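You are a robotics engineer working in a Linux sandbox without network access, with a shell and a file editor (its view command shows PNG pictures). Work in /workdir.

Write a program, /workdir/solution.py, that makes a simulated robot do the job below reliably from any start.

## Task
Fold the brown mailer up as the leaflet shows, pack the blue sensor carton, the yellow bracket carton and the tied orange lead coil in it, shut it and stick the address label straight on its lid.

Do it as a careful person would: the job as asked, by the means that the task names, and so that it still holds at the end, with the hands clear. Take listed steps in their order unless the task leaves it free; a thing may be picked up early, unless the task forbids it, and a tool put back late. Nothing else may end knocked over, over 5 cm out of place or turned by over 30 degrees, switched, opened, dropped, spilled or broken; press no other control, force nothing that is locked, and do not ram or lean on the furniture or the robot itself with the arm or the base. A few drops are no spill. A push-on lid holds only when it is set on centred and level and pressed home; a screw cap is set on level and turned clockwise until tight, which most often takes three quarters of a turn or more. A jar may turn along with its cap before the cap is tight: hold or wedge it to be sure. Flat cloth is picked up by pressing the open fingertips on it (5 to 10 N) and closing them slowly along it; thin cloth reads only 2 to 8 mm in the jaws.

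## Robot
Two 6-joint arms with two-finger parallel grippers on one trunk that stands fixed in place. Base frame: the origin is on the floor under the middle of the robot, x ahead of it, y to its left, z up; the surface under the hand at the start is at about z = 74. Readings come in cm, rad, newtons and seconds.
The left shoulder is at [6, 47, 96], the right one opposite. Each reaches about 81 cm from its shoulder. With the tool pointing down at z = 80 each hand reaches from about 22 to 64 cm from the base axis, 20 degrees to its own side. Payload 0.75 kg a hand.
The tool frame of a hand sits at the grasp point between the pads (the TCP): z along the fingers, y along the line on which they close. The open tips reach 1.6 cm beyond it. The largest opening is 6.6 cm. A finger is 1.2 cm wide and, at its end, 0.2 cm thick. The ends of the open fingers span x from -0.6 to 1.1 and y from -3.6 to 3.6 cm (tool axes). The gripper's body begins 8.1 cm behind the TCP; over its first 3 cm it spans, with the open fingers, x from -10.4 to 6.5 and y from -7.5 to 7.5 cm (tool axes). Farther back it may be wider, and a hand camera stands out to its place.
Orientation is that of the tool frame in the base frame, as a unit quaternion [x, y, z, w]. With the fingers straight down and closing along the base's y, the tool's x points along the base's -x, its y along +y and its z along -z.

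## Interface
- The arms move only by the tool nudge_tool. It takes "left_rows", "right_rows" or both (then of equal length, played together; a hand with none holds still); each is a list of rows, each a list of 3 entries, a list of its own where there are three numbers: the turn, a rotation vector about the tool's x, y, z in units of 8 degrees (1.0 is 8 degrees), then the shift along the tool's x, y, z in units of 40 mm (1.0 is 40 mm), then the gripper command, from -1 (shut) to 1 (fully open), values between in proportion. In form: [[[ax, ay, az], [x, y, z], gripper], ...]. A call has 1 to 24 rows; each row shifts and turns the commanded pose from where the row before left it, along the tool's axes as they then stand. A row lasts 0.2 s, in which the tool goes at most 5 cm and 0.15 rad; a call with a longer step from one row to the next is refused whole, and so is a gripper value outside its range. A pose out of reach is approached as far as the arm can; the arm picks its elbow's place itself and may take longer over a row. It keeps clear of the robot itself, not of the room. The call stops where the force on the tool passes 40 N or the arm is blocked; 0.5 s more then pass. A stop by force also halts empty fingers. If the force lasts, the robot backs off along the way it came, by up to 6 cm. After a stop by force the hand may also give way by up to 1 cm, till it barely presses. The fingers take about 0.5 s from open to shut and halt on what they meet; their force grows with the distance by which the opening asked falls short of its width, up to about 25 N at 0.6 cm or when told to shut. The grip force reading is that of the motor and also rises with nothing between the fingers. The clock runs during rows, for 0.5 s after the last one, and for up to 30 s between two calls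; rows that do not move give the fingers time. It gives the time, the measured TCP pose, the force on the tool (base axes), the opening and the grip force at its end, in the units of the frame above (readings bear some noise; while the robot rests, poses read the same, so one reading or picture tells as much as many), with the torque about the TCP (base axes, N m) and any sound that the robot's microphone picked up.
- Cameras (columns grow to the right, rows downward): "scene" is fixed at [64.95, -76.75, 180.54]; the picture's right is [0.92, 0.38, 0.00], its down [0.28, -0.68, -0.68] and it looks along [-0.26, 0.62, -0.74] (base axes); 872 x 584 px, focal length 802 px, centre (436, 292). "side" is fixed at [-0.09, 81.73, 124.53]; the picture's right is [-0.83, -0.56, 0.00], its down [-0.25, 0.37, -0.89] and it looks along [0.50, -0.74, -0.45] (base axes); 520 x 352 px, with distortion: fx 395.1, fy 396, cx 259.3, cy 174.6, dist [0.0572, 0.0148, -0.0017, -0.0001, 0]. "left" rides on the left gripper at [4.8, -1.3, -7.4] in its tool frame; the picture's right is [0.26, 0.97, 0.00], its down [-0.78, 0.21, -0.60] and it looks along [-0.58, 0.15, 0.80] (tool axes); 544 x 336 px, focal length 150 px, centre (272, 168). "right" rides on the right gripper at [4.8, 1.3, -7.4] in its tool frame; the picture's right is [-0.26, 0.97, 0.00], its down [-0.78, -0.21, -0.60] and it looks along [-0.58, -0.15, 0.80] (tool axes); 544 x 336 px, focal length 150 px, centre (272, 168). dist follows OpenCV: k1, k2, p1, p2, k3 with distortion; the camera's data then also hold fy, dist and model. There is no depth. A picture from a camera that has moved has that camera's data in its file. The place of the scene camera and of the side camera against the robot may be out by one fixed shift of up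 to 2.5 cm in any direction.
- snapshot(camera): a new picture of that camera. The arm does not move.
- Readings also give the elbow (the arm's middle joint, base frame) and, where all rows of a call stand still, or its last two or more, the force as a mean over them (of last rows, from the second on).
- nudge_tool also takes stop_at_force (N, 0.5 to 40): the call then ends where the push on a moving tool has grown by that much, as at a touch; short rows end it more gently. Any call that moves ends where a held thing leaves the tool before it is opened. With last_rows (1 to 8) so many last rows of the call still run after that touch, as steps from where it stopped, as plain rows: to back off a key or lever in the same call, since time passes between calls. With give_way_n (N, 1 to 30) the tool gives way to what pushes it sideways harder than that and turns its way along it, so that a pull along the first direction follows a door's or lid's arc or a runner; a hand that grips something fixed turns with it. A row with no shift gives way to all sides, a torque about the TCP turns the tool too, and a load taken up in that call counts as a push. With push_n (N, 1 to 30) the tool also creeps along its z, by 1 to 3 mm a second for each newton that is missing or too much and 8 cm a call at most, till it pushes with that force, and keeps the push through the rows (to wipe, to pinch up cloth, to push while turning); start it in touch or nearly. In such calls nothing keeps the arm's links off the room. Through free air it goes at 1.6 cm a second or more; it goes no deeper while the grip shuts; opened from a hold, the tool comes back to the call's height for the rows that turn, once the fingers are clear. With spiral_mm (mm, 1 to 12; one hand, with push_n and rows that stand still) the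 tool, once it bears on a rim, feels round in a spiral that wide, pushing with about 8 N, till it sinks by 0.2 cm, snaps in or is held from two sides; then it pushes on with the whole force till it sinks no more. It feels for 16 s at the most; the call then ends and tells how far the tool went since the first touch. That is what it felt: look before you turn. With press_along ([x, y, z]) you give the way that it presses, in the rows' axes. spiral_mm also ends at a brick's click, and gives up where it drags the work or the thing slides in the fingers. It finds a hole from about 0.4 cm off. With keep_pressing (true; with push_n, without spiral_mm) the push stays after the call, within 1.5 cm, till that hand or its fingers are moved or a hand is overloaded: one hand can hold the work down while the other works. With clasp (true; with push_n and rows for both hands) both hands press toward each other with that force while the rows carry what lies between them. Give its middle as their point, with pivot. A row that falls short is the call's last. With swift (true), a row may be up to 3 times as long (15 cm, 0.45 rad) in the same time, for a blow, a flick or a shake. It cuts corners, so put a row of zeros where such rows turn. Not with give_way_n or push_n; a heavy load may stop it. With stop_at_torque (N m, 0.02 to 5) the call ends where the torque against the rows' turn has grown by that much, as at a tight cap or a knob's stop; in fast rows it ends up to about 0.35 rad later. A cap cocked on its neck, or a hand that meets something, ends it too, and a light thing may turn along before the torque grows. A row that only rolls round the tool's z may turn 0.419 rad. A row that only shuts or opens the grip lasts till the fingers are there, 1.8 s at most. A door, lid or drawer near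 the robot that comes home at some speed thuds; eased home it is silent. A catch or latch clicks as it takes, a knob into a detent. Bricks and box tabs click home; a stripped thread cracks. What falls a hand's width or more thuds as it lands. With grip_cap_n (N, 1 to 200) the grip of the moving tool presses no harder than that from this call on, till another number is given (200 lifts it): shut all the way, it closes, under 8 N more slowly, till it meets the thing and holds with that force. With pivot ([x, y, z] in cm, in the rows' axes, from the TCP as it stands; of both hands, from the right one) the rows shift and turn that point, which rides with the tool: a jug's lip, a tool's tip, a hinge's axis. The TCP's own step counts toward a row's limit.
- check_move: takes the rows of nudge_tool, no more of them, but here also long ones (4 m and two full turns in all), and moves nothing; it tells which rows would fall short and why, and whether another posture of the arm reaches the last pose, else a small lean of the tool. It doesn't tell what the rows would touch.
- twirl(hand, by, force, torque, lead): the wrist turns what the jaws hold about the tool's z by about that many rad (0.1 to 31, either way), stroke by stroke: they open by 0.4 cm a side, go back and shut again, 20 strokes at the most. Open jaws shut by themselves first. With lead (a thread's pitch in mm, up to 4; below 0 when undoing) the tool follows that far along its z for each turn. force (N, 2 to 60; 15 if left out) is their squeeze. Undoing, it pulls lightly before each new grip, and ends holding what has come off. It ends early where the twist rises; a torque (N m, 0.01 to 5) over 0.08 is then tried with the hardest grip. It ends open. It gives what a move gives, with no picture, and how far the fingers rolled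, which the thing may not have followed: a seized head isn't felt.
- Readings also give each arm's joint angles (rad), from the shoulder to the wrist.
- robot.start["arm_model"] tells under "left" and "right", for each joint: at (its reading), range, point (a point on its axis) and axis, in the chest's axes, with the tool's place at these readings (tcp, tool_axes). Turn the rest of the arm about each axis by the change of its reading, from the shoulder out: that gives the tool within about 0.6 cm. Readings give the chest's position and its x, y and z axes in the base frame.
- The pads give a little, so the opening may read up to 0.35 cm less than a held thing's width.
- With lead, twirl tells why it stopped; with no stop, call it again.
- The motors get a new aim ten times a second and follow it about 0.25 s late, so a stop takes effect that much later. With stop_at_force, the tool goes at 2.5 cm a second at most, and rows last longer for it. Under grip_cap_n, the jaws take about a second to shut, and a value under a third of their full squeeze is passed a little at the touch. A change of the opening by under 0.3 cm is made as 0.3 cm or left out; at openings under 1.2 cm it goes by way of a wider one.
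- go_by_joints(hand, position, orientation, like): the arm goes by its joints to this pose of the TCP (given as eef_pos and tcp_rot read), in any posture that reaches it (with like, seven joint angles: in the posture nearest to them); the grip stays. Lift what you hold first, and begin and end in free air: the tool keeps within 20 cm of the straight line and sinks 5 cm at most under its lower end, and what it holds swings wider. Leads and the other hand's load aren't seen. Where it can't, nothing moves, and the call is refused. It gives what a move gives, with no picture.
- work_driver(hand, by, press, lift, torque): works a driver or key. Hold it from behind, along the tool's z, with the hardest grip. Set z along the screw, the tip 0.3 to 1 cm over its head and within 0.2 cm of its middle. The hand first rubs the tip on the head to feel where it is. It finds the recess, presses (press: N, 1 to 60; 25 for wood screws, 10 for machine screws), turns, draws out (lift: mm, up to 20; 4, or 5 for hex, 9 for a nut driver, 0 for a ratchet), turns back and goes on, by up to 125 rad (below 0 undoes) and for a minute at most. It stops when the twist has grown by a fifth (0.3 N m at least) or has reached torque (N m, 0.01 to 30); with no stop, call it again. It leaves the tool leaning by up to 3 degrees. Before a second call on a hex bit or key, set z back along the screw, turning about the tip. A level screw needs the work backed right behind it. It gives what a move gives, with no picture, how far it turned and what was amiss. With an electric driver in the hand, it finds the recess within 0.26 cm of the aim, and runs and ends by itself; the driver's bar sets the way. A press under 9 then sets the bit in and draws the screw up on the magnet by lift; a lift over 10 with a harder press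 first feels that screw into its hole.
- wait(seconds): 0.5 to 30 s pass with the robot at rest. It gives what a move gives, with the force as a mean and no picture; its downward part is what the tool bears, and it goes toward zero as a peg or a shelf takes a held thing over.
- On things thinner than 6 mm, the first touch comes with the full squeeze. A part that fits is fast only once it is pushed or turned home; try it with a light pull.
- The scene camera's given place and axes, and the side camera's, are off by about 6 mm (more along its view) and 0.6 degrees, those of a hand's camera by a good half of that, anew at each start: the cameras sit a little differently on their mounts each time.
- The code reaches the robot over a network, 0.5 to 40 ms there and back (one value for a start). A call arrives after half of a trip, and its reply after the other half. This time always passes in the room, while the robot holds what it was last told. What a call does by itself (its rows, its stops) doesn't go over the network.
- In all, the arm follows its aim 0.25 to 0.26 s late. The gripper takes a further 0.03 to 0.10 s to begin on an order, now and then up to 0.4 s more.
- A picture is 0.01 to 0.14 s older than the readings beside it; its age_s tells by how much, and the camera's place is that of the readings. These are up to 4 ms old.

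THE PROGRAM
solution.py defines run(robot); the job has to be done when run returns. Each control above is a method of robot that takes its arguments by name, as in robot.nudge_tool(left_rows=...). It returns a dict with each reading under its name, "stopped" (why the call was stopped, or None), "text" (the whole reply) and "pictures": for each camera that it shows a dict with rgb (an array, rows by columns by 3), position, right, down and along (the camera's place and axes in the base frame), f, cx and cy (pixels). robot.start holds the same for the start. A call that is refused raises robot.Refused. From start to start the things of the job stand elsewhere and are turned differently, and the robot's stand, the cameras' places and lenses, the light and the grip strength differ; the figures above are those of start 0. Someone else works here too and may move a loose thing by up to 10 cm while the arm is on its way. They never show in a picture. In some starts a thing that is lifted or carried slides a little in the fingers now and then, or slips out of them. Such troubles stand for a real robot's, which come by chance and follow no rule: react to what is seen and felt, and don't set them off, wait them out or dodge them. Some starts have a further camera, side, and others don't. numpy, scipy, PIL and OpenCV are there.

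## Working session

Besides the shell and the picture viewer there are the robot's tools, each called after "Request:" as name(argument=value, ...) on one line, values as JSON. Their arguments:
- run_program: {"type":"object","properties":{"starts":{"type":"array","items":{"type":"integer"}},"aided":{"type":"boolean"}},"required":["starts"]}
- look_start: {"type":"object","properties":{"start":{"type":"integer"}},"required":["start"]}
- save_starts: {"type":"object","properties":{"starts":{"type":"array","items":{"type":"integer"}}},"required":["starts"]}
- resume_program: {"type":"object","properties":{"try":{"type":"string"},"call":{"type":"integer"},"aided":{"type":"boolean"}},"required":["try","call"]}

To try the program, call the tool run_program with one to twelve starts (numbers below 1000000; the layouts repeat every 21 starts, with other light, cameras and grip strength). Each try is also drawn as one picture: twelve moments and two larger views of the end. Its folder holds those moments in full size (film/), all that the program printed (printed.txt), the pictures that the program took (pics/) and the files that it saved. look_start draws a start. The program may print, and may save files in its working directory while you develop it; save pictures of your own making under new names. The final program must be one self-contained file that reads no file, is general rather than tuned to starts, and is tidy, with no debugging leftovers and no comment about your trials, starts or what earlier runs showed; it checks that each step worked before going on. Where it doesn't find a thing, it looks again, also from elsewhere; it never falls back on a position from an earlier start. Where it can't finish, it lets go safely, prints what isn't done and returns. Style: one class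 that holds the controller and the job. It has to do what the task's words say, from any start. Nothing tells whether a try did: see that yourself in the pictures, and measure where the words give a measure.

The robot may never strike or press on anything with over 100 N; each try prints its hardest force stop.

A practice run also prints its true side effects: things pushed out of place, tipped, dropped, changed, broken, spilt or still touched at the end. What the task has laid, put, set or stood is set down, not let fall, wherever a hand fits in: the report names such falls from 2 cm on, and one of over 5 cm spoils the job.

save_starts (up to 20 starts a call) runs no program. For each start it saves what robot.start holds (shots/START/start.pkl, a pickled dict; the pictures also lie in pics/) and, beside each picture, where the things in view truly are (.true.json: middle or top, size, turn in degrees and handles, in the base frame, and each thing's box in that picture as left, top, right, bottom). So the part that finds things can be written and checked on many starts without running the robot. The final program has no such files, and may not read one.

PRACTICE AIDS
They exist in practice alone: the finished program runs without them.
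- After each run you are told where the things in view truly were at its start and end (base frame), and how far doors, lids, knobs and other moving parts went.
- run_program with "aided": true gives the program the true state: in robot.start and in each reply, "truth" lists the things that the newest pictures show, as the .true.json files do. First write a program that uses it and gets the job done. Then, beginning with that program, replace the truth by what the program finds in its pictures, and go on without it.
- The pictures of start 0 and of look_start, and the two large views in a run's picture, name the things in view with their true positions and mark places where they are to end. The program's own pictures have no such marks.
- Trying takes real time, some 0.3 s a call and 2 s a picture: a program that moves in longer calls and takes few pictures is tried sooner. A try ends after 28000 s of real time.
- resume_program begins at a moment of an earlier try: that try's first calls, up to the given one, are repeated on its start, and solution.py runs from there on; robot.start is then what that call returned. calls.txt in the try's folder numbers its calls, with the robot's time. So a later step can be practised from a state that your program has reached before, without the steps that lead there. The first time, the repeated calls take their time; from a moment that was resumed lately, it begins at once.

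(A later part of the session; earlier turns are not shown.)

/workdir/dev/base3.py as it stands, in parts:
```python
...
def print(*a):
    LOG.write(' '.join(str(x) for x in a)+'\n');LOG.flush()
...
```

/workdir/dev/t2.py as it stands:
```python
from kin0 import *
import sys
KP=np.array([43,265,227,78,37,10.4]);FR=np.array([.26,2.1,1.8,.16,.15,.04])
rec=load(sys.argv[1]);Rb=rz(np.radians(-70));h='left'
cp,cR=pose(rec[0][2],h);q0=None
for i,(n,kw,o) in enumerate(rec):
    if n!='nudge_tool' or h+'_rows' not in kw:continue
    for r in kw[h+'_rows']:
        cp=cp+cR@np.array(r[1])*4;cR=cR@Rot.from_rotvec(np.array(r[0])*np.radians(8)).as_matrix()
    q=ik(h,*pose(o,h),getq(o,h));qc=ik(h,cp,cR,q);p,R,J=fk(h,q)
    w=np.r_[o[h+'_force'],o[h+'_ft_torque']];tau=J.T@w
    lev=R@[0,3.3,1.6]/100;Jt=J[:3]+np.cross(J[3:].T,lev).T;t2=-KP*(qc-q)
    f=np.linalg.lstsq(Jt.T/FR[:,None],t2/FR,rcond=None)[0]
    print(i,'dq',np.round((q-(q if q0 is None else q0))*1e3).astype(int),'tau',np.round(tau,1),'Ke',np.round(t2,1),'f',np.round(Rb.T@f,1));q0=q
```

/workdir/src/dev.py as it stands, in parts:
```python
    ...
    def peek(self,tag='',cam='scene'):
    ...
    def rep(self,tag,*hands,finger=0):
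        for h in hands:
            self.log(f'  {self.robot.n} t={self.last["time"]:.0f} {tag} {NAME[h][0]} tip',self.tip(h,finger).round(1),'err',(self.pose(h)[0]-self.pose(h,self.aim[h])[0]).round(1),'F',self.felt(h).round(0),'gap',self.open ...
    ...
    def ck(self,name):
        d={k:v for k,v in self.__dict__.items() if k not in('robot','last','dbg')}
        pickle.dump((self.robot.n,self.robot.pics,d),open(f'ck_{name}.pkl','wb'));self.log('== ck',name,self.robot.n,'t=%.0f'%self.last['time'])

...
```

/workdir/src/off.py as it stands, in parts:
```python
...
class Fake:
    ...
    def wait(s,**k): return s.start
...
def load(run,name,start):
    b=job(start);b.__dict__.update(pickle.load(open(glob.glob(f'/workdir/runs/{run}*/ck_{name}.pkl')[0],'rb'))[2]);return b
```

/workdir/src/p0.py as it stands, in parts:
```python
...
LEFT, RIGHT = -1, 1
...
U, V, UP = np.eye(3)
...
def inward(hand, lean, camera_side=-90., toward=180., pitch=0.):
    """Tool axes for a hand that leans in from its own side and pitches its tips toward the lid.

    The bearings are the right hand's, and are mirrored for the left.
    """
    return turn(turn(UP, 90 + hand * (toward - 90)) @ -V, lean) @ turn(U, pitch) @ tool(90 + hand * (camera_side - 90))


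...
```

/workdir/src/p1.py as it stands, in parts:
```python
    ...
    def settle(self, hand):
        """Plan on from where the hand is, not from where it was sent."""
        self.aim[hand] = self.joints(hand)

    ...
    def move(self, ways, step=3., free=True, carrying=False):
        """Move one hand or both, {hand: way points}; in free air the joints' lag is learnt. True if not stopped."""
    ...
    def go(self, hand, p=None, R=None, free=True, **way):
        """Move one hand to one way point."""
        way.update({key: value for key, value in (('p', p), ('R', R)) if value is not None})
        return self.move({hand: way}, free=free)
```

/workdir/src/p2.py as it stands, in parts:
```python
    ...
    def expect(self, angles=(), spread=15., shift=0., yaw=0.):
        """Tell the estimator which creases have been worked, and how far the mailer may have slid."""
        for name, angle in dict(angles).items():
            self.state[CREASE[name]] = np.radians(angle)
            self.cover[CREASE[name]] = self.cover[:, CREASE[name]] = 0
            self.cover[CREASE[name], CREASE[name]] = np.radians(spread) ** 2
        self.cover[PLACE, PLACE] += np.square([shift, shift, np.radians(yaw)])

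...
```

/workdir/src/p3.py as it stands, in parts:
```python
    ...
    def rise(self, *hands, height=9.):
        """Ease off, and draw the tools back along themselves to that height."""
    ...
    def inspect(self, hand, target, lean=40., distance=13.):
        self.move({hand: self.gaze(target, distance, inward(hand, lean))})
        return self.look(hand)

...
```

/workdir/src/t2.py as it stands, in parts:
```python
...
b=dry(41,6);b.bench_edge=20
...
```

```bash
cd /workdir; cat src/dev.py src/mk.py src/x2.py src/x11.py src/x12.py src/x13.py src/t2.py src/dry.py; cat L sheet.py
```

```text
    # dev harness
    def log(self,*a):
        with open('log.txt','a') as f: f.write(' '.join(str(x) for x in a)+'\n')
    def heard(self):
        s=[v for k,v in self.last.items() if 'sound' in k or 'hear' in k]
        if s: self.log('   SOUND',self.robot.n,s)
    def short(self,n): return n if isinstance(n,str) else n[0].replace('front ','f').replace('back ','b')+'LR'[n[1]>0]
    def true_state(self):
        th={t['name']:t for t in self.robot.truth};m=th.get('brown mailer');ang={}
        for n in CREASE:
            k=n if isinstance(n,str) else NAME[n[1]]+' '+n[0]
            k=k.replace('outer','outer wall').replace('inner','inner wall').replace('ridge','wall top').replace('wing','lid wing').replace('tuck','tuck flap')
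            if k in('front','back'):k+=' wall'
            if 'brown mailer '+k in th: ang[n]=th['brown mailer '+k]['now']
        return m,ang
    def tell(self,tag=''):
        m,ang=self.true_state()
        if m: self.log(f' #{self.robot.n} pic{self.robot.pics} {tag} TRUE',m['centre'][:2],m['yaw'],'tilt %s'%m['tilt'] if m['tilt'] else '',' '.join(f'{self.short(n)}={a:.0f}' for n,a in ang.items() if abs(a)>1.5 and not(getattr(self,"quiet",0) and n not in("lid","tuck") and n[0]!="wing")))
    def peek(self,tag='',cam='scene'):
        self.robot.snapshot(camera=cam)
        if getattr(self,'quiet',0):
            T={t['name']:t for t in self.robot.truth}
            for c in('left','right'):
                if not all('brown mailer '+k in T for k in('lid','tuck flap','left lid wing','right lid wing')):
                    self.robot.snapshot(camera=c);T.update({t['name']:t for t in self.robot.truth})
            self.robot.truth=list(T.values())
        self.tell(tag)
    def seen(self,view,state,miss,fits):
        m,ang=self.true_state();im=cv2.resize(np.ascontiguousarray(view['rgb'][...,::-1]),None,fx=2,fy=2,interpolation=cv2.INTER_CUBIC)
        for P,c in zip(self.dbg,((0,0,255),(0,255,0))):
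            for p in P: cv2.circle(im,tuple(int(x) for x in np.clip(p*2+1,-99,2000)),1,c,-1)
        os.makedirs('fit',exist_ok=True);cv2.imwrite('fit/%03d.jpg'%self.robot.pics,im)
        e=state[PLACE]*[1,1,180/np.pi]
        self.log(f' look pic{self.robot.pics} {NAME[view["hand"]][0]}','ok' if fits else 'BAD',len(miss),'%.2f'%(np.median(np.abs(miss)) if len(miss) else 9),e.round(1),('err %s'%(e-[*m['centre'][:2],m['yaw']]).round(1)) if m else '',
            ' '.join(f'{self.short(n)}={np.degrees(state[i]):.0f}'+(f'({ang[n]:.0f})' if n in ang else '') for n,i in CREASE.items() if abs(state[i])>.06 or abs(ang.get(n,0))>3))
    def rep(self,tag,*hands,finger=0):
        for h in hands:
            self.log(f'  {self.robot.n} t={self.last["time"]:.0f} {tag} {NAME[h][0]} tip',self.tip(h,finger).round(1),'err',(self.pose(h)[0]-self.pose(h,self.aim[h])[0]).round(1),'F',self.felt(h).round(0),'gap',self.opening(h),self.last[NAME[h]+'_finger_force'])
    def cheat(self):
        m,ang=self.true_state();self.state[PLACE]=[*m['centre'][:2],np.radians(m['yaw'])]
    def ck(self,name):
        d={k:v for k,v in self.__dict__.items() if k not in('robot','last','dbg')}
        pickle.dump((self.robot.n,self.robot.pics,d),open(f'ck_{name}.pkl','wb'));self.log('== ck',name,self.robot.n,'t=%.0f'%self.last['time'])

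import os,pickle,base64,zlib,traceback
np.set_printoptions(precision=2,suppress=True,linewidth=200)
class Rec:
    def __init__(s,r):
        s._r=r;s.start=r.start;s.Refused=r.Refused;s._f=open('rec.pkl','wb');s.n=0;s.pics=0;s.truth=r.start.get('truth',[])
    def __getattr__(s,n):
        def f(**kw):
            out=getattr(s._r,n)(**kw);s.n+=1
            if out.get('pictures'): s.pics+=1;s.truth=out.get('truth',[])
            pickle.dump((s.n,n,kw,{k:v for k,v in out.items() if k!='pictures'}),s._f);s._f.flush();return out
        return f
def run(robot):
    r=Rec(robot)
    if RESUME:
        b=MailerJob.__new__(MailerJob);r.n,r.pics,d=pickle.loads(zlib.decompress(base64.b64decode(RESUME)));b.clicks=0;b.slack={};b.__dict__.update(d);b.robot=r
        b.last=robot.start if 'left_eef_pos' in robot.start else r.wait(seconds=.5)
    else: b=MailerJob(r)
    try: experiment(b)
    except Exception: b.log('EXC',*[l.strip() for l in traceback.format_exc().split('\n') if 'File' in l or 'Error' in l or 'Refused' in l][1:])
    b.log('end t=%.0f calls %d'%(b.last['time'],r.n))
# mk.py exp.py [run_prefix ckname]
import sys,glob,base64,zlib,pickle
src=''.join(open(f).read() for f in sorted(glob.glob('/workdir/src/p[0-9].py')))+open('/workdir/src/dev.py').read()
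res=''
if len(sys.argv)>2:
    f=glob.glob(f'/workdir/runs/{sys.argv[2]}*/ck_{sys.argv[3]}.pkl')[0];raw=open(f,'rb').read();res=base64.b64encode(zlib.compress(raw)).decode();print(f,'call',pickle.loads(raw)[0])
open('/workdir/solution.py','w').write(src+f'RESUME={res!r}\n'+open(sys.argv[1]).read())
compile(open('/workdir/solution.py').read(),'s','exec')
def overview(b,*hands):
    b.move({h:b.gaze([h*9,-4,2],15,inward(h,40)) for h in hands});return b.look(*hands)
def floor_hold(b):
    R=inward(RIGHT,0,90,pitch=10*(b.state[PLACE[0]]>37));b.go(RIGHT,[9,-2,12],R,gap=OPEN);b.hold(RIGHT,5.6,-1.5,R,OPEN)
def flap_hold(b,hand):
    b.go(hand,[hand*19,-2,12],inward(hand,12,180),gap=OPEN);b.hold(hand,hand*18.5,0,inward(hand,12,180),OPEN,22)
def need(b,n,a):
    assert b.angle(n)>a,n
def walls(b):
    for end,n in((1,'back'),(-1,'front')):
        if end<0 or isinstance(b,globals().get('Dry',int)):
            floor_hold(b);b.expect(shift=.2,yaw=1);b.inspect(LEFT,[-10,5*end,0])
            e=b.pinch_ear(end);assert e;b.ck(n+'pinch')
        else: e=78
        b.crank_wall(end,e,41)
        b.expect({n:85,(n+' ear',LEFT):-25,(n+' ear',RIGHT):-12},10,shift=.7,yaw=3);b.expect({'lid':0},3);b.rise(RIGHT,height=13);overview(b,LEFT,RIGHT);b.ck(n);b.peek();need(b,n,78)
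def ears(b):
    for h in (LEFT,RIGHT):
        flap_hold(b,-h)
        for end,n in((1,'back ear'),(-1,'front ear')):
            b.fold_ear(h,end);b.peek('after');assert b.true_state()[1].get((n,h),70)>60;b.expect({(n,h):73},shift=.3,yaw=1);b.expect({'back':b.angle('back'),'front':b.angle('front')},6)
        b.rise(-h)
    overview(b,LEFT,RIGHT);b.ck('ears');b.peek();need(b,'back',65)
def sides(b,h):
    R=inward(-h,20,90,pitch=8);b.go(-h,[-h*7,-2,12],R,gap=0);b.hold(-h,-h*3.8,-.7,R,0)
    b.expect(shift=.2,yaw=1);b.inspect(h,[h*14,-2,0]);b.ck('held')
def side2(b,h):
    assert b.roll_wall(h)
    b.roll2(h);b.ck('pinched')
def experiment(b):
    b.roll2(LEFT)
def side(b,h,first):
    assert b.pinch_front(-h)
    if not first: b.slide(-h,40,11.3)
    b.expect({'front':89},2,shift=.5,yaw=2)
    if first: b.nudge_back(h)
    b.inspect(h,[h*11,-3,2]);b.get_under(h,21.3 if first else 9.5)
    ok=b.roll_wall(h);b.let_go(-h)
    b.expect({('outer',h):90,('ridge',h):82,('inner',h):97,('front ear',h):90,('back ear',h):90},.5,shift=.5,yaw=1.5);b.expect({'back':87},3)
    b.move({k:b.gaze([k*9,-4,2],15,inward(k,40)) for k in NAME});b.look(*NAME);b.peek();b.ck(NAME[h]);assert ok or isinstance(b,globals().get('Dry',int))
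def experiment(b):
    side(b,LEFT,True);side(b,RIGHT,False)
def fine(b,h,tag):
    b.robot.snapshot(camera='scene');m,a=b.true_state()
    b.log(b.robot.n,tag,'tip',b.tip(h,h).round(2),'F',b.felt(h).round(),'gap %.2f %.0f'%(b.opening(h),b.last[NAME[h]+'_finger_force']),m['centre'],m['yaw'],m['tilt'],'ORI',[a.get((k,h),-99) for k in('outer','ridge','inner')])
def seat(b,h,push):
    b.settle(h);inner=b.tip(h,h)
    b.move({h:[dict(p=inner,finger=h,gap=1.5,F=push*h*U,rows=3),dict(rows=1)]},free=False);fine(b,h,'inner')
    b.move({h:[dict(p=[*inner[:2],.7],finger=h,F=push*h*U-.6*push*UP,rows=5),dict(rows=2)]},free=False);fine(b,h,'down')
def side(b,h,first):
    assert b.pinch_front(-h)
    if not first: b.slide(-h,40,11.3)
    b.expect({'front':89},2,shift=.5,yaw=2)
    if first: b.nudge_back(h)
    b.inspect(h,[h*11,-3,2]);b.get_under(h,21.3 if first else 9.5)
    b.clicks=0
    b.move({h:b.roll_ways(h,ROLL_OVER)},step=1,free=False);fine(b,h,'rolled')
    b.squeeze_wall(h);fine(b,h,'squeezed');b.ck('sq'+NAME[h])
    for push in (11,15,20):
        seat(b,h,push)
        if b.clicks>=2: break
        b.settle(h);m=b.tip(h)
        b.move({h:[dict(F=2*h*U,rows=2),dict(p=[*m[:2],2.2],gap=1.5,rows=3),dict(gap=.5,rows=2),dict(rows=1)]},free=False);fine(b,h,'again')
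    b.let_go(h,gap=4.5);b.let_go(-h);fine(b,h,'free')
    b.expect({('outer',h):90,('ridge',h):82,('inner',h):97,('front ear',h):90,('back ear',h):90},.5,shift=.5,yaw=1.5);b.expect({'back':87},3)
    b.move({k:b.gaze([k*9,-4,2],15,inward(k,40)) for k in NAME});b.look(*NAME);b.peek();b.ck(NAME[h]);assert b.true_state()[1][('outer',h)]>85
def experiment(b):
    side(b,LEFT,True);side(b,RIGHT,False)
def experiment(b):
    b.quiet=1
    assert b.pin_lid(RIGHT);hand=LEFT
    p=b.tip(LEFT)-2.2*b.pose(LEFT)[1][:,2]
    b.move({hand: [dict(F=[0, 0, 0]), dict(gap=2, rows=3), dict(p=p), dict(p=p + 6 * hand * U + UP),dict(p=[hand * 18, -3, 13], R=inward(hand, 0, pitch=10))]}, step=2, free=False)
    b.peek('wings');b.expect({'lid':50,'tuck':38},6,shift=.8,yaw=3);b.inspect(LEFT,[-4,-2,8],40,13);b.ck('wings');assert b.true_state()[1].get(('wing',1),90)>78
    b.close_lid(LEFT);b.last=b.robot.wait(seconds=10);b.peek('later');b.ck('shut')
exec(open('/workdir/src/dry.py').read())
import sys
b=dry(41,6);b.bench_edge=20
if len(sys.argv)>1:
    d=pickle.loads(zlib.decompress(base64.b64decode(RESUME)))[2];b.__dict__.update(d);b.slack={}
try: experiment(b)
except RuntimeError as e: print(traceback.format_exc()[-500:])
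exec(open('/workdir/src/off.py').read())
import sys
from scipy.spatial import cKDTree
def box(x,y,s): 
    g=[np.linspace(a,b,int((b-a)/.8)+2) for a,b in(x,y,s)];P=np.array(np.meshgrid(*g)).reshape(3,-1).T;P[:,2]=1.6-P[:,2];return P
def hull(h,g):
    H=dict(rail=box((-2.2,3),(-7.5,7.5),(8.8,11.3)),cam=box((3,6.3),(h*1.3-2,h*1.3+2),(8.5,12.5)),d405=np.vstack([box((-11.5,-6.5),(-2.3,2.3),(11.2,15.5)),box((-6.5,-2),(-1.5,1.5),(11.2,14))]),wrist=box((-3,3),(-3,3),(11.3,24)))
    H['finger']=np.vstack([box((-.3-.33*t,.85+.26*t),(g/2+.087*t,g/2+.2+.49*t),(s,s+.01))*[1,k,1] for k in(-1,1) for s in np.arange(0,8.8,.7) for t in[min(s,6.7)]])
    return H
class Dry(MailerJob):
    skip=()
    def log(s,*a):
        if a[0]=='unreachable': print(a[0],a[1],a[2].get('p'),a[3],np.degrees(a[4]).round())
    def peek(s,*a): pass
    def ck(s,n): pass
    def true_state(s): return dict(centre=[0,0],yaw=0,tilt=0),{}
    def look(s,*h): return len(h)
    def joints(s,h): return s.aim[h] if h in s.aim else MailerJob.joints(s,h)
    def opening(s,h): return max(s.gap.get(h,6.6),.18)
    def land(s,h,p,finger=0): s.go(h,p,finger=finger)
    def cloud(s,h,q,g):
        p,R=s.pose(h,q);return {k:s.world(p+v@R.T) for k,v in hull(h,g).items()}
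    def move(s,ways,step=3.,free=True,**o):
        T={h:s.trace(h,w if isinstance(w,list) else [w],step) for h,w in ways.items()};N=max(map(len,T.values()));worst={}
        pts={}
        for n,(F,sh) in s.panels(s.state).items():
            O=np.array(PANELS[n][3],'f4');G=np.mgrid[O[:,0].min():O[:,0].max()+.01:.4,O[:,1].min():O[:,1].max()+.01:.4].reshape(2,-1).T
            G=G[[cv2.pointPolygonTest(O,(float(a),float(b)),False)>=0 for a,b in G]] if n not in CACHE else CACHE[n];CACHE[n]=G;pts[n]=cKDTree(G@F[:,:2].T+sh)
        def w(k,d): worst[k]=min(worst.get(k,9),d)
        for i in range(N):
            C={h:s.cloud(h,*(T[h][((i+1)*len(T[h])-1)//N][:2] if h in T else (s.aim[h],s.gap[h]))) for h in NAME}
            for h in T:
                q=T[h][((i+1)*len(T[h])-1)//N][0];mg=np.minimum(q-JOINT_LOW,JOINT_HIGH-q);w((NAME[h][0],'limit%d'%(mg.argmin()+1)),mg.min()*5);other=cKDTree(np.vstack(list(C[-h].values())))
                for k,P in C[h].items():
                    w((NAME[h][0],k,'hand'),other.query(P,distance_upper_bound=3)[0].min()-.5)
                    w((NAME[h][0],k,'plate'),np.maximum(P[:,0]-17.3,P[:,2]-83.3).min())
                    w((NAME[h][0],k,'block'),np.maximum(P[:,1]+25,P[:,2]-81.8).min())
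                    if k!='finger': w((NAME[h][0],k,'table'),P[:,2].min()-74.3)
                    for n,t in pts.items():
                        if k!='finger' or (free and n not in('floor',) and t.data[:,2].max()>75): w((NAME[h][0],k,s.short(n)),t.query(P,distance_upper_bound=3)[0].min()-.4)
        for h,t in T.items(): s.aim[h],s.gap[h],s.force[h]=t[-1]
        bad={' '.join(k):round(float(d),1) for k,d in worst.items() if d<.6}
        f=sys._getframe(1);names=[]
        while f and len(names)<3 and f.f_code.co_name!='<module>': names.append(f'{f.f_code.co_name}:{f.f_lineno}');f=f.f_back
        if bad and not names[0].startswith(('go','land','rise')): print('<'.join(names),bad)
        return True
CACHE={}
def dry(x,y,**ang):
    b=Dry(Fake(pickle.load(open('/workdir/shots/20/start.pkl','rb'))));b.state[PLACE]=[x,y,-np.pi/2]
    for h in NAME: b.aim[h]=b.solve(h,np.array([h*20,0,16.]),inward(h,35))
    return b
#!/bin/bash
d=$(ls -d /workdir/runs/* | tail -1); echo $d; cat $d/log.txt | cut -c1-${1:-170}
import sys,glob,cv2,numpy as np
# sheet.py run cam cols scale [crop x0,y0,x1,y1 | -] [from to]
import os
if os.path.exists('/workdir/v/s.png'): os.remove('/workdir/v/s.png')
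run,cam,cols,sc=sys.argv[1],sys.argv[2],int(sys.argv[3]),float(sys.argv[4])
d=sorted(glob.glob(f'/workdir/runs/*'))[-1] if run=='last' else glob.glob(f'/workdir/runs/{run}*')[0]
fs=[f for f in sorted(glob.glob(d+'/pics/*.png')) if any(f.endswith('_'+c+'.png') for c in cam.split(','))]
num=lambda f:int(f.split('/')[-1].split('_')[0])
fs.sort(key=num)
if len(sys.argv)>6:
    if sys.argv[6][0]=='-': fs=fs[int(sys.argv[6]):int(sys.argv[7]) if len(sys.argv)>7 else None]
    elif ',' in sys.argv[6]: fs=[f for f in fs if num(f) in map(int,sys.argv[6].split(','))]
    else: fs=[f for f in fs if int(sys.argv[6])<=num(f)<=(int(sys.argv[7]) if len(sys.argv)>7 else 1e9)]
else: fs=[f for f in fs if num(f)>0]
ims=[]
for f in fs:
    im=cv2.imread(f)
    if len(sys.argv)>5 and sys.argv[5]!='-':
        x0,y0,x1,y1=map(int,sys.argv[5].split(','));im=im[y0:y1,x0:x1]
    im=cv2.resize(im,None,fx=sc,fy=sc,interpolation=cv2.INTER_AREA if sc<1 else cv2.INTER_CUBIC)
    if ims and im.shape!=ims[0].shape: im=cv2.resize(im,ims[0].shape[1::-1],interpolation=cv2.INTER_AREA)
    im=(255*(im/255.)**0.8).astype('u1')
    cv2.putText(im,f.split('/')[-1][:-4],(3,13),0,.45,(0,255,255),1);ims.append(im)
while len(ims)%cols: ims.append(ims[0]*0)
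cv2.imwrite('/workdir/v/s.png',np.vstack([np.hstack(ims[i:i+cols]) for i in range(0,len(ims),cols)]))
print(d,len(fs))
```

```bash
cd /workdir; ./L 200 | tail -40; python3 sheet.py last scene 4 2 330,150,540,350 -8; ls runs | tail -3
```

```text
/workdir/runs/061_start20
  243 t=447 at wing r tip [7.6 1.1 7.6] err [0.1 0.2 0. ] F [ 3. -3.  2.] gap 6.6 0.1
 #246 pic69  TRUE [40.6, 3.9] -86.0 tilt 4 lid=50 tuck=33 wingL=88 wingR=88
  248 t=449 land r tip [7.2 1.  5.7] err [-0.3 -0.   0.2] F [ 0. -1.  5.] gap 6.55 0.0
  249 t=451 pinned r tip [7.  1.  5.5] err [-0.2  0.  -0.2] F [-1. -1. 16.] gap 5.12 0.1
 #250 pic70  TRUE [40.6, 4.8] -87.0  lid=50 tuck=31 wingL=91 wingR=90
 #252 pic71 wings TRUE [40.6, 4.8] -86.0  lid=50 tuck=36 wingL=88 wingR=90
 look pic72 l ok 308 0.50 [ 40.6   4.5 -86.9] err [ 0.  -0.3 -0.9] front=90(90) back=89(91) lid=52(50) tuck=34(36) fearL=90 bearL=90 outerL=89 ridgeL=82(79) innerL=97 wingL=90(88) fearR=90 bearR=90 ou
== ck wings 254 t=457
  256 t=464 wedge l tip [-1.1 -5.7  9.6] err [-0.1 -0.5 -0.4] F [ 1. -2.  5.] gap 5.67 0.6
 #257 pic73  TRUE [40.6, 4.8] -87.0  lid=53 tuck=85 wingL=88 wingR=90
  258 t=466 wedge l tip [-1.1 -4.   8.8] err [-0.1 -0.6 -0.4] F [-1. -3.  6.] gap 3.9 1.3
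 #259 pic74  TRUE [40.9, 4.8] -88.0  lid=57 tuck=108 wingL=88 wingR=89
  260 t=467 61.642499954927885 l tip [-1.  -4.2  7.3] err [ 0.1 -0.2 -0.2] F [ 1. -3.  5.] gap 3.9 1.4
 #261 pic75  TRUE [40.9, 4.8] -88.0  lid=63 tuck=112 wingL=88 wingR=89
  262 t=468 72.0 l tip [-1.  -4.2  5.7] err [ 0.  -0.2 -0.1] F [ 1. -2.  4.] gap 3.93 1.8
 #263 pic76  TRUE [40.9, 4.8] -88.0  lid=72 tuck=112 wingL=88 wingR=88
== ck entered 263 t=468
 #265 pic77 opened TRUE [40.9, 4.8] -88.0  lid=71 tuck=109 wingL=88 wingR=88
  267 t=474 pressed l tip [-1.1 -0.6  7.9] err [-0.1  1.7  1.7] F [ 0.  2. 24.] gap 5.36 0.1
 #268 pic78  TRUE [40.6, 4.7] -88.0 tilt 2 lid=73 tuck=103 wingL=88 wingR=88
 #270 pic79 free TRUE [40.3, 5.4] -86.0  lid=72 tuck=101 wingL=88 wingR=88
 #272 pic80 later TRUE [40.3, 5.4] -86.0  lid=72 tuck=101 wingL=88 wingR=88
== ck shut 272 t=486
end t=486 calls 272
/workdir/runs/061_start20 8
059_start20
060_start20
061_start20
```

View /workdir/v/s.png

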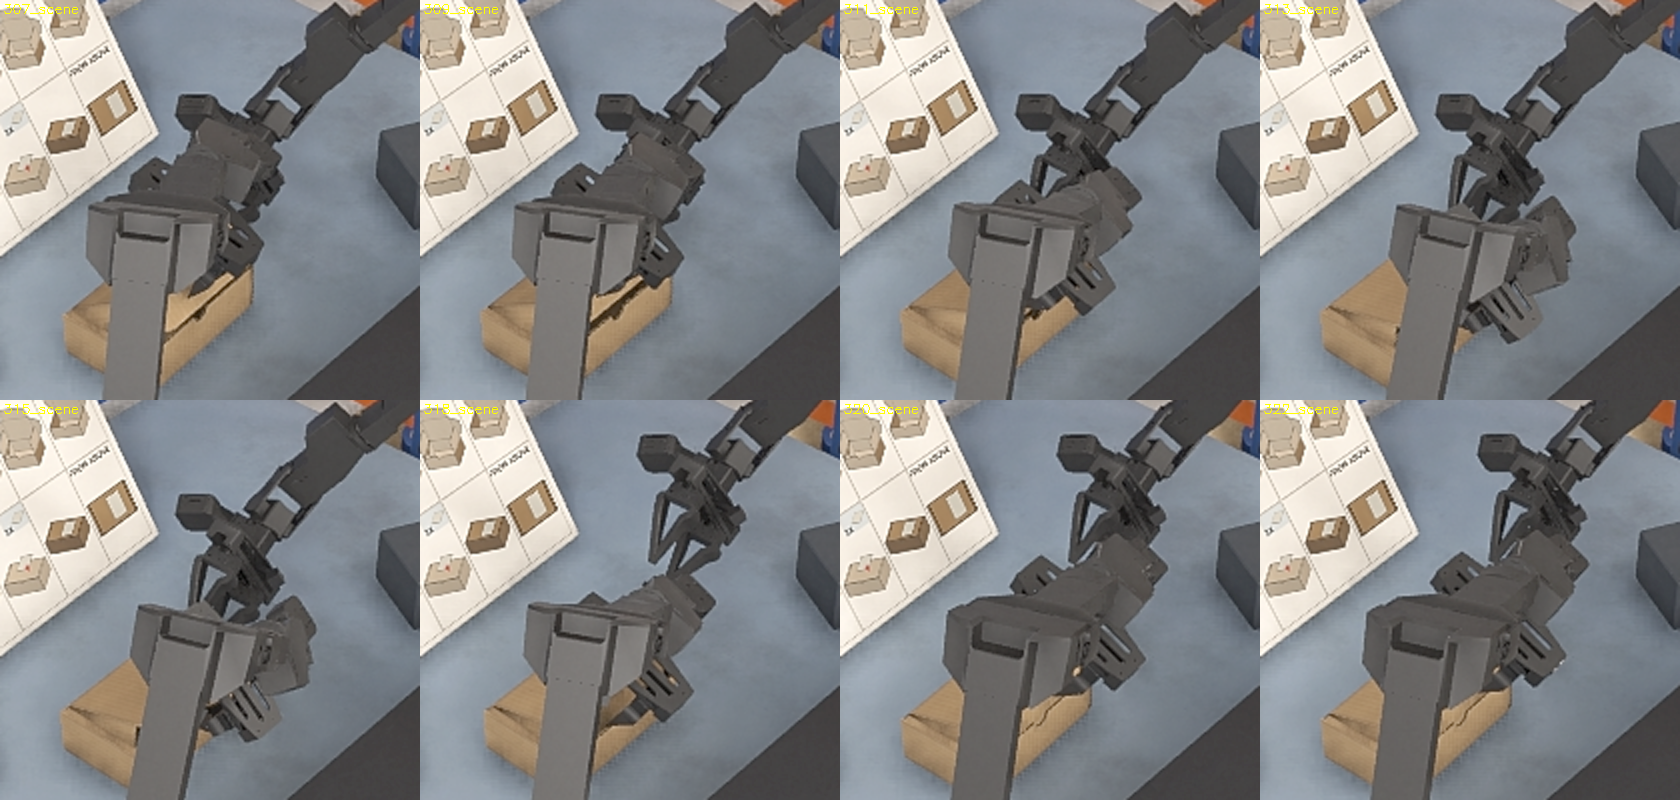

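```bash
cd /workdir/src; cat > x14.py <<'EOF'
def experiment(b):
    b.quiet=1;h=LEFT
    b.go(RIGHT,[20,-3,16],inward(RIGHT,20))
    b.expect({'lid':72,'tuck':100},4,shift=.8,yaw=3);b.inspect(LEFT,[-4,-2,6],45,15);b.peek()
    R=inward(h,30,0)
    b.move({h:[dict(p=[0,-2.8,13],R=R,gap=0),dict(p=[0,-2.9,9.5])]})
    for v,z in((-3.1,8),(-3.3,7),(-3.4,6.3),(-3.4,5.9)):
        b.go(h,[0,v,z],step=.4,free=False);b.rep('press',h);b.peek()
    b.settle(h)
    b.move({h:[dict(F=-14*UP,rows=3),dict(rows=5)]},free=False);b.rep('press',h);b.peek()
    b.rise(h,height=14);b.peek('free')
    b.go(h,[-18,-3,16],inward(h,20));b.last=b.robot.wait(seconds=20);b.peek('later');b.ck('closed')
EOF
python3 mk.py x14.py 061 shut; python3 t2.py r
```

```text
/workdir/runs/061_start20/ck_shut.pkl call 272
experiment:1000 {'l finger lid': -0.2}
```

Request:
resume_program(try="061_start20", call=272, aided=true)

```text
start 20: the program ran to its end; ended at 527 s after 22 calls; force stops 0; side effects: none; picture: runs/062_start20/film.png
truly, at the start (base frame, cm): brown mailer middle [31.3, 0.2, 74.1], turned -87.0 degrees; blue sensor carton middle [35.0, 38.4, 74.9], turned -115.0 degrees; brown mailer inside top [31.7, 0.3, 74.3], turned -87.0 degrees; yellow bracket carton middle [44.7, 23.5, 74.9], turned 130.0 degrees; tied orange lead coil middle [64.7, 34.0, 74.8], turned -112.0 degrees; address label middle [27.2, -33.1, 81.5], turned -118.0 degrees; brown mailer back wall middle [39.8, 0.7, 74.1], turned to -0.0 degrees (shut 90.0, open 0.0); brown mailer right back ear middle [40.3, -10.8, 74.1], turned to 0.0 degrees (shut 90.0, open 0.0); brown mailer right outer wall middle [32.0, -12.0, 74.1], turned to -0.0 degrees (shut 90.0, open 0.0); brown mailer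 right wall top middle [32.2, -15.2, 74.1], turned to 0.0 degrees (shut 90.0, open 0.0); brown mailer front wall middle [22.8, -0.2, 74.1], turned to 0.0 degrees (shut 90.0, open 0.0); brown mailer right front ear middle [23.5, -11.7, 74.1], turned to -0.0 degrees (shut 90.0, open 0.0); brown mailer lid middle [48.2, 1.2, 74.1], turned to -0.0 degrees (shut 90.0, open 0.0); brown mailer right inner wall middle [32.3, -18.4, 74.1], turned to 0.0 degrees (shut 90.0, open 0.0); brown mailer right lid wing middle [48.9, -9.1, 74.1], turned to 0.0 degrees (shut 90.0, open 0.0); brown mailer left back ear middle [39.0, 12.2, 74.1], turned to 0.0 degrees (shut 90.0, open 0.0)
truly, at the end (base frame, cm): blue sensor carton middle [35.0, 38.4, 74.9], turned -115.0 degrees; yellow bracket carton middle [51.5, 23.1, 74.9], turned 125.0 degrees; tied orange lead coil middle [64.7, 34.0, 74.8], turned -112.0 degrees; address label middle [27.2, -33.1, 81.5], turned -118.0 degrees; brown mailer left wall top middle [39.6, 14.9, 80.0], turned to 79.3 degrees (shut 90.0, open 0.0); brown mailer left outer wall middle [39.6, 15.2, 77.1], turned to 89.6 degrees (shut 90.0, open 0.0); brown mailer left lid wing middle [39.7, 14.1, 77.6], turned to 88.9 degrees (shut 90.0, open 0.0); brown mailer left inner wall middle [39.6, 14.5, 77.2], turned to 99.9 degrees (shut 90.0, open 0.0); brown mailer right wall top middle [40.6, -3.2, 79.9], turned to 93.2 degrees (shut 90.0, open 0.0); brown mailer right outer wall middle [40.6, -3.5, 77.1], turned to 89.5 degrees (shut 90.0, open 0.0); brown mailer right lid wing middle [40.6, -2.4, 77.6], turned to 88.9 degrees (shut 90.0, open 0.0); brown mailer right inner wall middle [40.6, -2.8, 77.1], turned to 86.1 degrees (shut 90.0, open 0.0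); brown mailer lid middle [40.2, 5.9, 79.7], turned to 91.4 degrees (shut 90.0, open 0.0); brown mailer front wall middle [34.4, 5.5, 77.0], turned to 89.2 degrees (shut 90.0, open 0.0); brown mailer tuck flap middle [34.7, 5.6, 76.9], turned to 88.1 degrees (shut 90.0, open 0.0); brown mailer back wall middle [45.7, 6.2, 77.1], turned to 91.0 degrees (shut 90.0, open 0.0)
truly, parts that move: brown mailer back wall turns from 90 (shut) to 0 (open) degrees: -0 at the start, -0 to 91.3 on the way, 91 at the end; brown mailer right back ear turns from 90 (shut) to 0 (open) degrees: 0 at the start, 0 to 0 on the way, 0 at the end; brown mailer right outer wall turns from 90 (shut) to 0 (open) degrees: -0 at the start, -0 to 90 on the way, 89.5 at the end; brown mailer right wall top turns from 90 (shut) to 0 (open) degrees: 0 at the start, 0 to 93.6 on the way, 93.2 at the end; brown mailer front wall turns from 90 (shut) to 0 (open) degrees: 0 at the start, 0 to 90.4 on the way, 89.2 at the end; brown mailer right front ear turns from 90 (shut) to 0 (open) degrees: -0 at the start, -0 to -0 on the way, -0 at the end; brown mailer lid turns from 90 (shut) to 0 (open) degrees: -0 at the start, -0 to 91.5 on the way, 91.4 at the end; brown mailer right inner wall turns from 90 (shut) to 0 (open) degrees: 0 at the start, 0 to 98.6 on the way, 86.1 at the end
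```

```bash
cd /workdir; ./L 200 | tail -40; python3 sheet.py last scene 4 2 330,150,540,350 -8
```

```text
/workdir/runs/062_start20
 look pic81 l ok 389 0.50 [ 40.2   5.3 -86.4] err [-0.1 -0.1 -0.4] front=90 back=89(91) lid=74(72) tuck=95(101) fearL=90(90) bearL=89 outerL=89(90) ridgeL=82(79) innerL=97(100) wingL=90(88) fearR=90 b
 #276 pic82  TRUE [40.3, 5.4] -86.0  lid=72 tuck=101 wingL=88 wingR=88
  278 t=497 press l tip [-0.  -3.2  7.8] err [-0.  -0.1 -0.2] F [0. 0. 4.] gap 0.0 25.9
 #279 pic83  TRUE [40.4, 5.3] -86.0  lid=80 tuck=97 wingL=89 wingR=89
  280 t=498 press l tip [-0.  -3.3  7. ] err [-0.  0. -0.] F [1. 1. 5.] gap 0.0 25.7
 #281 pic84  TRUE [40.4, 5.3] -86.0  lid=85 tuck=94 wingL=89 wingR=89
  282 t=499 press l tip [-0.  -3.4  6.3] err [-0.  0. -0.] F [2. 0. 5.] gap 0.0 25.9
 #283 pic85  TRUE [40.3, 5.3] -86.0  lid=90 tuck=90 wingL=89 wingR=89
  284 t=500 press l tip [-0.1 -3.3  5.9] err [-0.1  0.1  0. ] F [-1. -0.  7.] gap 0.0 25.5
 #285 pic86  TRUE [40.3, 5.3] -86.0  lid=92 tuck=88 wingL=89 wingR=89
  286 t=502 press l tip [-0.1 -3.3  5.9] err [-0. -0. -0.] F [ 7.  4. 12.] gap 0.0 26.2
 #287 pic87  TRUE [40.3, 5.4] -86.0  lid=92 tuck=88 wingL=89 wingR=89
 #289 pic88 free TRUE [40.1, 5.9] -87.0  lid=91 tuck=88 wingL=89 wingR=89
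 #294 pic91 later TRUE [40.1, 5.9] -87.0  lid=91 tuck=88 wingL=89 wingR=89
== ck closed 294 t=527
end t=527 calls 294
/workdir/runs/062_start20 8
```

```bash
cd /workdir; ls shots/20 shots/20/pics; cat shots/20/pics/000_scene.true.json | python3 -c "
import json,sys
d=json.load(sys.stdin)
for t in (d if isinstance(d,list) else d.get('things',d)):
    if 'mailer ' not in t['name'] or 'inside' in t['name']: print(t)
"; python3 - <<'EOF'
import cv2,numpy as np,json
ims=[]
for s in (0,3,7,12,17,20):
    im=cv2.imread(f'/workdir/shots/{s}/pics/000_scene.png')
    d=json.load(open(f'/workdir/shots/{s}/pics/000_scene.true.json'))
    d=d if isinstance(d,list) else d['things']
    L=[t for t in d if t['name']=='address label']
    print(s,L)
    ims.append(cv2.resize(im,None,fx=.75,fy=.75,interpolation=cv2.INTER_AREA))
cv2.imwrite('/workdir/v/s.png',np.vstack([np.hstack(ims[:3]),np.hstack(ims[3:])]))
EOF
```

```text
shots/20:
pics
start.pkl

shots/20/pics:
000_left.json
000_left.png
000_left.true.json
000_right.json
000_right.png
000_right.true.json
000_scene.json
000_scene.png
000_scene.true.json
000_side.json
000_side.png
000_side.true.json
{'name': 'brown mailer', 'centre': [31.3, 0.2, 74.1], 'size': [18.6, 11.3, 0.3], 'yaw': -87.0, 'tilt': 0, 'foot_top_z': [74.0, 74.3], 'box': [409, 289, 500, 359]}
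{'name': 'blue sensor carton', 'centre': [35.0, 38.4, 74.9], 'size': [7.4, 3.6, 1.8], 'yaw': -115.0, 'tilt': 0, 'foot_top_z': [74.0, 75.8], 'box': [294, 398, 336, 429]}
{'name': 'brown mailer inside', 'top': [31.7, 0.3, 74.3], 'size': [14.2, 8.6], 'yaw': -87.0}
{'name': 'yellow bracket carton', 'centre': [44.7, 23.5, 74.9], 'size': [5.6, 3.6, 1.8], 'yaw': 130.0, 'tilt': 0, 'foot_top_z': [74.0, 75.8], 'box': [326, 336, 347, 361]}
{'name': 'tied orange lead coil', 'centre': [64.7, 34.0, 74.8], 'size': [5.2, 5.2, 1.7], 'yaw': -112.0, 'tilt': 0, 'foot_top_z': [74.0, 75.7], 'box': [227, 322, 251, 339]}
{'name': 'address label', 'centre': [27.2, -33.1, 81.5], 'size': [6.0, 8.0, 0.0], 'yaw': -118.0, 'tilt': 0, 'foot_top_z': [81.5, 81.6], 'box': [542, 221, 580, 247]}
0 [{'name': 'address label', 'centre': [43.2, -31.8, 81.5], 'size': [6.0, 8.0, 0.0], 'yaw': -99.0, 'tilt': 0, 'foot_top_z': [81.5, 81.6], 'box': [361, 489, 436, 553]}]
3 [{'name': 'address label', 'centre': [34.9, -35.6, 81.5], 'size': [6.0, 8.0, 0.0], 'yaw': -73.0, 'tilt': 0, 'foot_top_z': [81.5, 81.6], 'box': [570, 395, 613, 435]}]
7 [{'name': 'address label', 'centre': [51.3, -37.9, 81.5], 'size': [6.0, 8.0, 0.0], 'yaw': -57.0, 'tilt': 0, 'foot_top_z': [81.5, 81.6], 'box': [633, 453, 713, 526]}]
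12 [{'name': 'address label', 'centre': [50.2, -33.3, 81.5], 'size': [6.0, 8.0, 0.0], 'yaw': -85.0, 'tilt': 0, 'foot_top_z': [81.5, 81.6], 'box': [652, 464, 764, 544]}]
17 [{'name': 'address label', 'centre': [49.5, -32.8, 81.5], 'size': [6.0, 8.0, 0.0], 'yaw': -90.0, 'tilt': 0, 'foot_top_z': [81.5, 81.6], 'box': [401, 65, 413, 80]}]
20 [{'name': 'address label', 'centre': [27.2, -33.1, 81.5], 'size': [6.0, 8.0, 0.0], 'yaw': -118.0, 'tilt': 0, 'foot_top_z': [81.5, 81.6], 'box': [542, 221, 580, 247]}]
```

View /workdir/v/s.png

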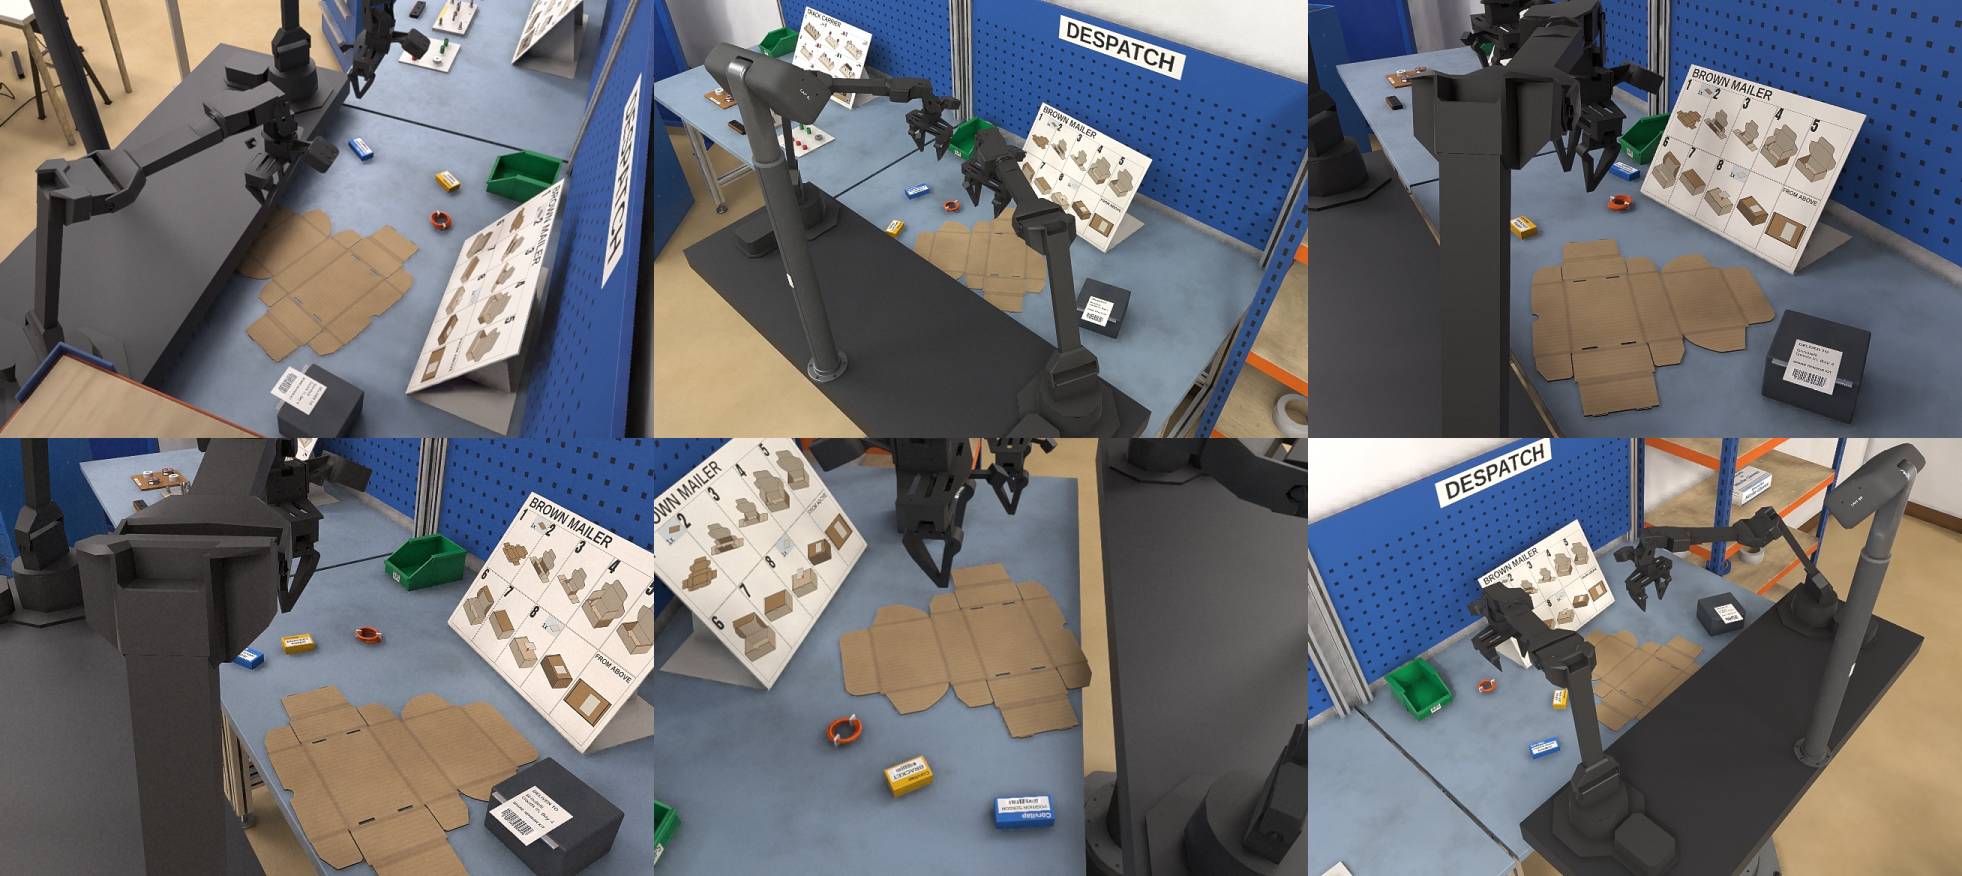

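```bash
cd /workdir; python3 - <<'EOF'
import cv2,numpy as np,json
def crop(s,x0,y0,x1,y1,cam='scene'):
    im=cv2.imread(f'/workdir/shots/{s}/pics/000_{cam}.png')[y0:y1,x0:x1]
    im=(255*(im/255.)**0.7).astype('u1')
    return cv2.resize(im,(640,540),interpolation=cv2.INTER_CUBIC)
ims=[crop(7,590,395,770,570),crop(12,630,410,850,584),crop(0,340,460,500,584),crop(12,640,210,872,440),crop(7,540,190,730,370),crop(20,510,190,600,275)]
cv2.imwrite('/workdir/v/s.png',np.vstack([np.hstack(ims[:3]),np.hstack(ims[3:])]))
EOF
cat start0/pics/000_scene.json | head -c 600; grep -ril "feeder" runs/*/ shots/0 start0 2>/dev/null | head
```

```text
{"position": [64.95, -76.75, 180.54], "right": [0.9235, 0.3837, 0.0], "down": [0.2827, -0.6805, -0.676], "along": [-0.2594, 0.6243, -0.7369], "f": 802.3, "cx": 436.0, "cy": 292.0, "age_s": 0.05}runs/003_start2/printed.txt
runs/007_start17/rec.pkl
runs/018_start20/rec.pkl
runs/019_start20/rec.pkl
runs/022_start20/rec.pkl
```

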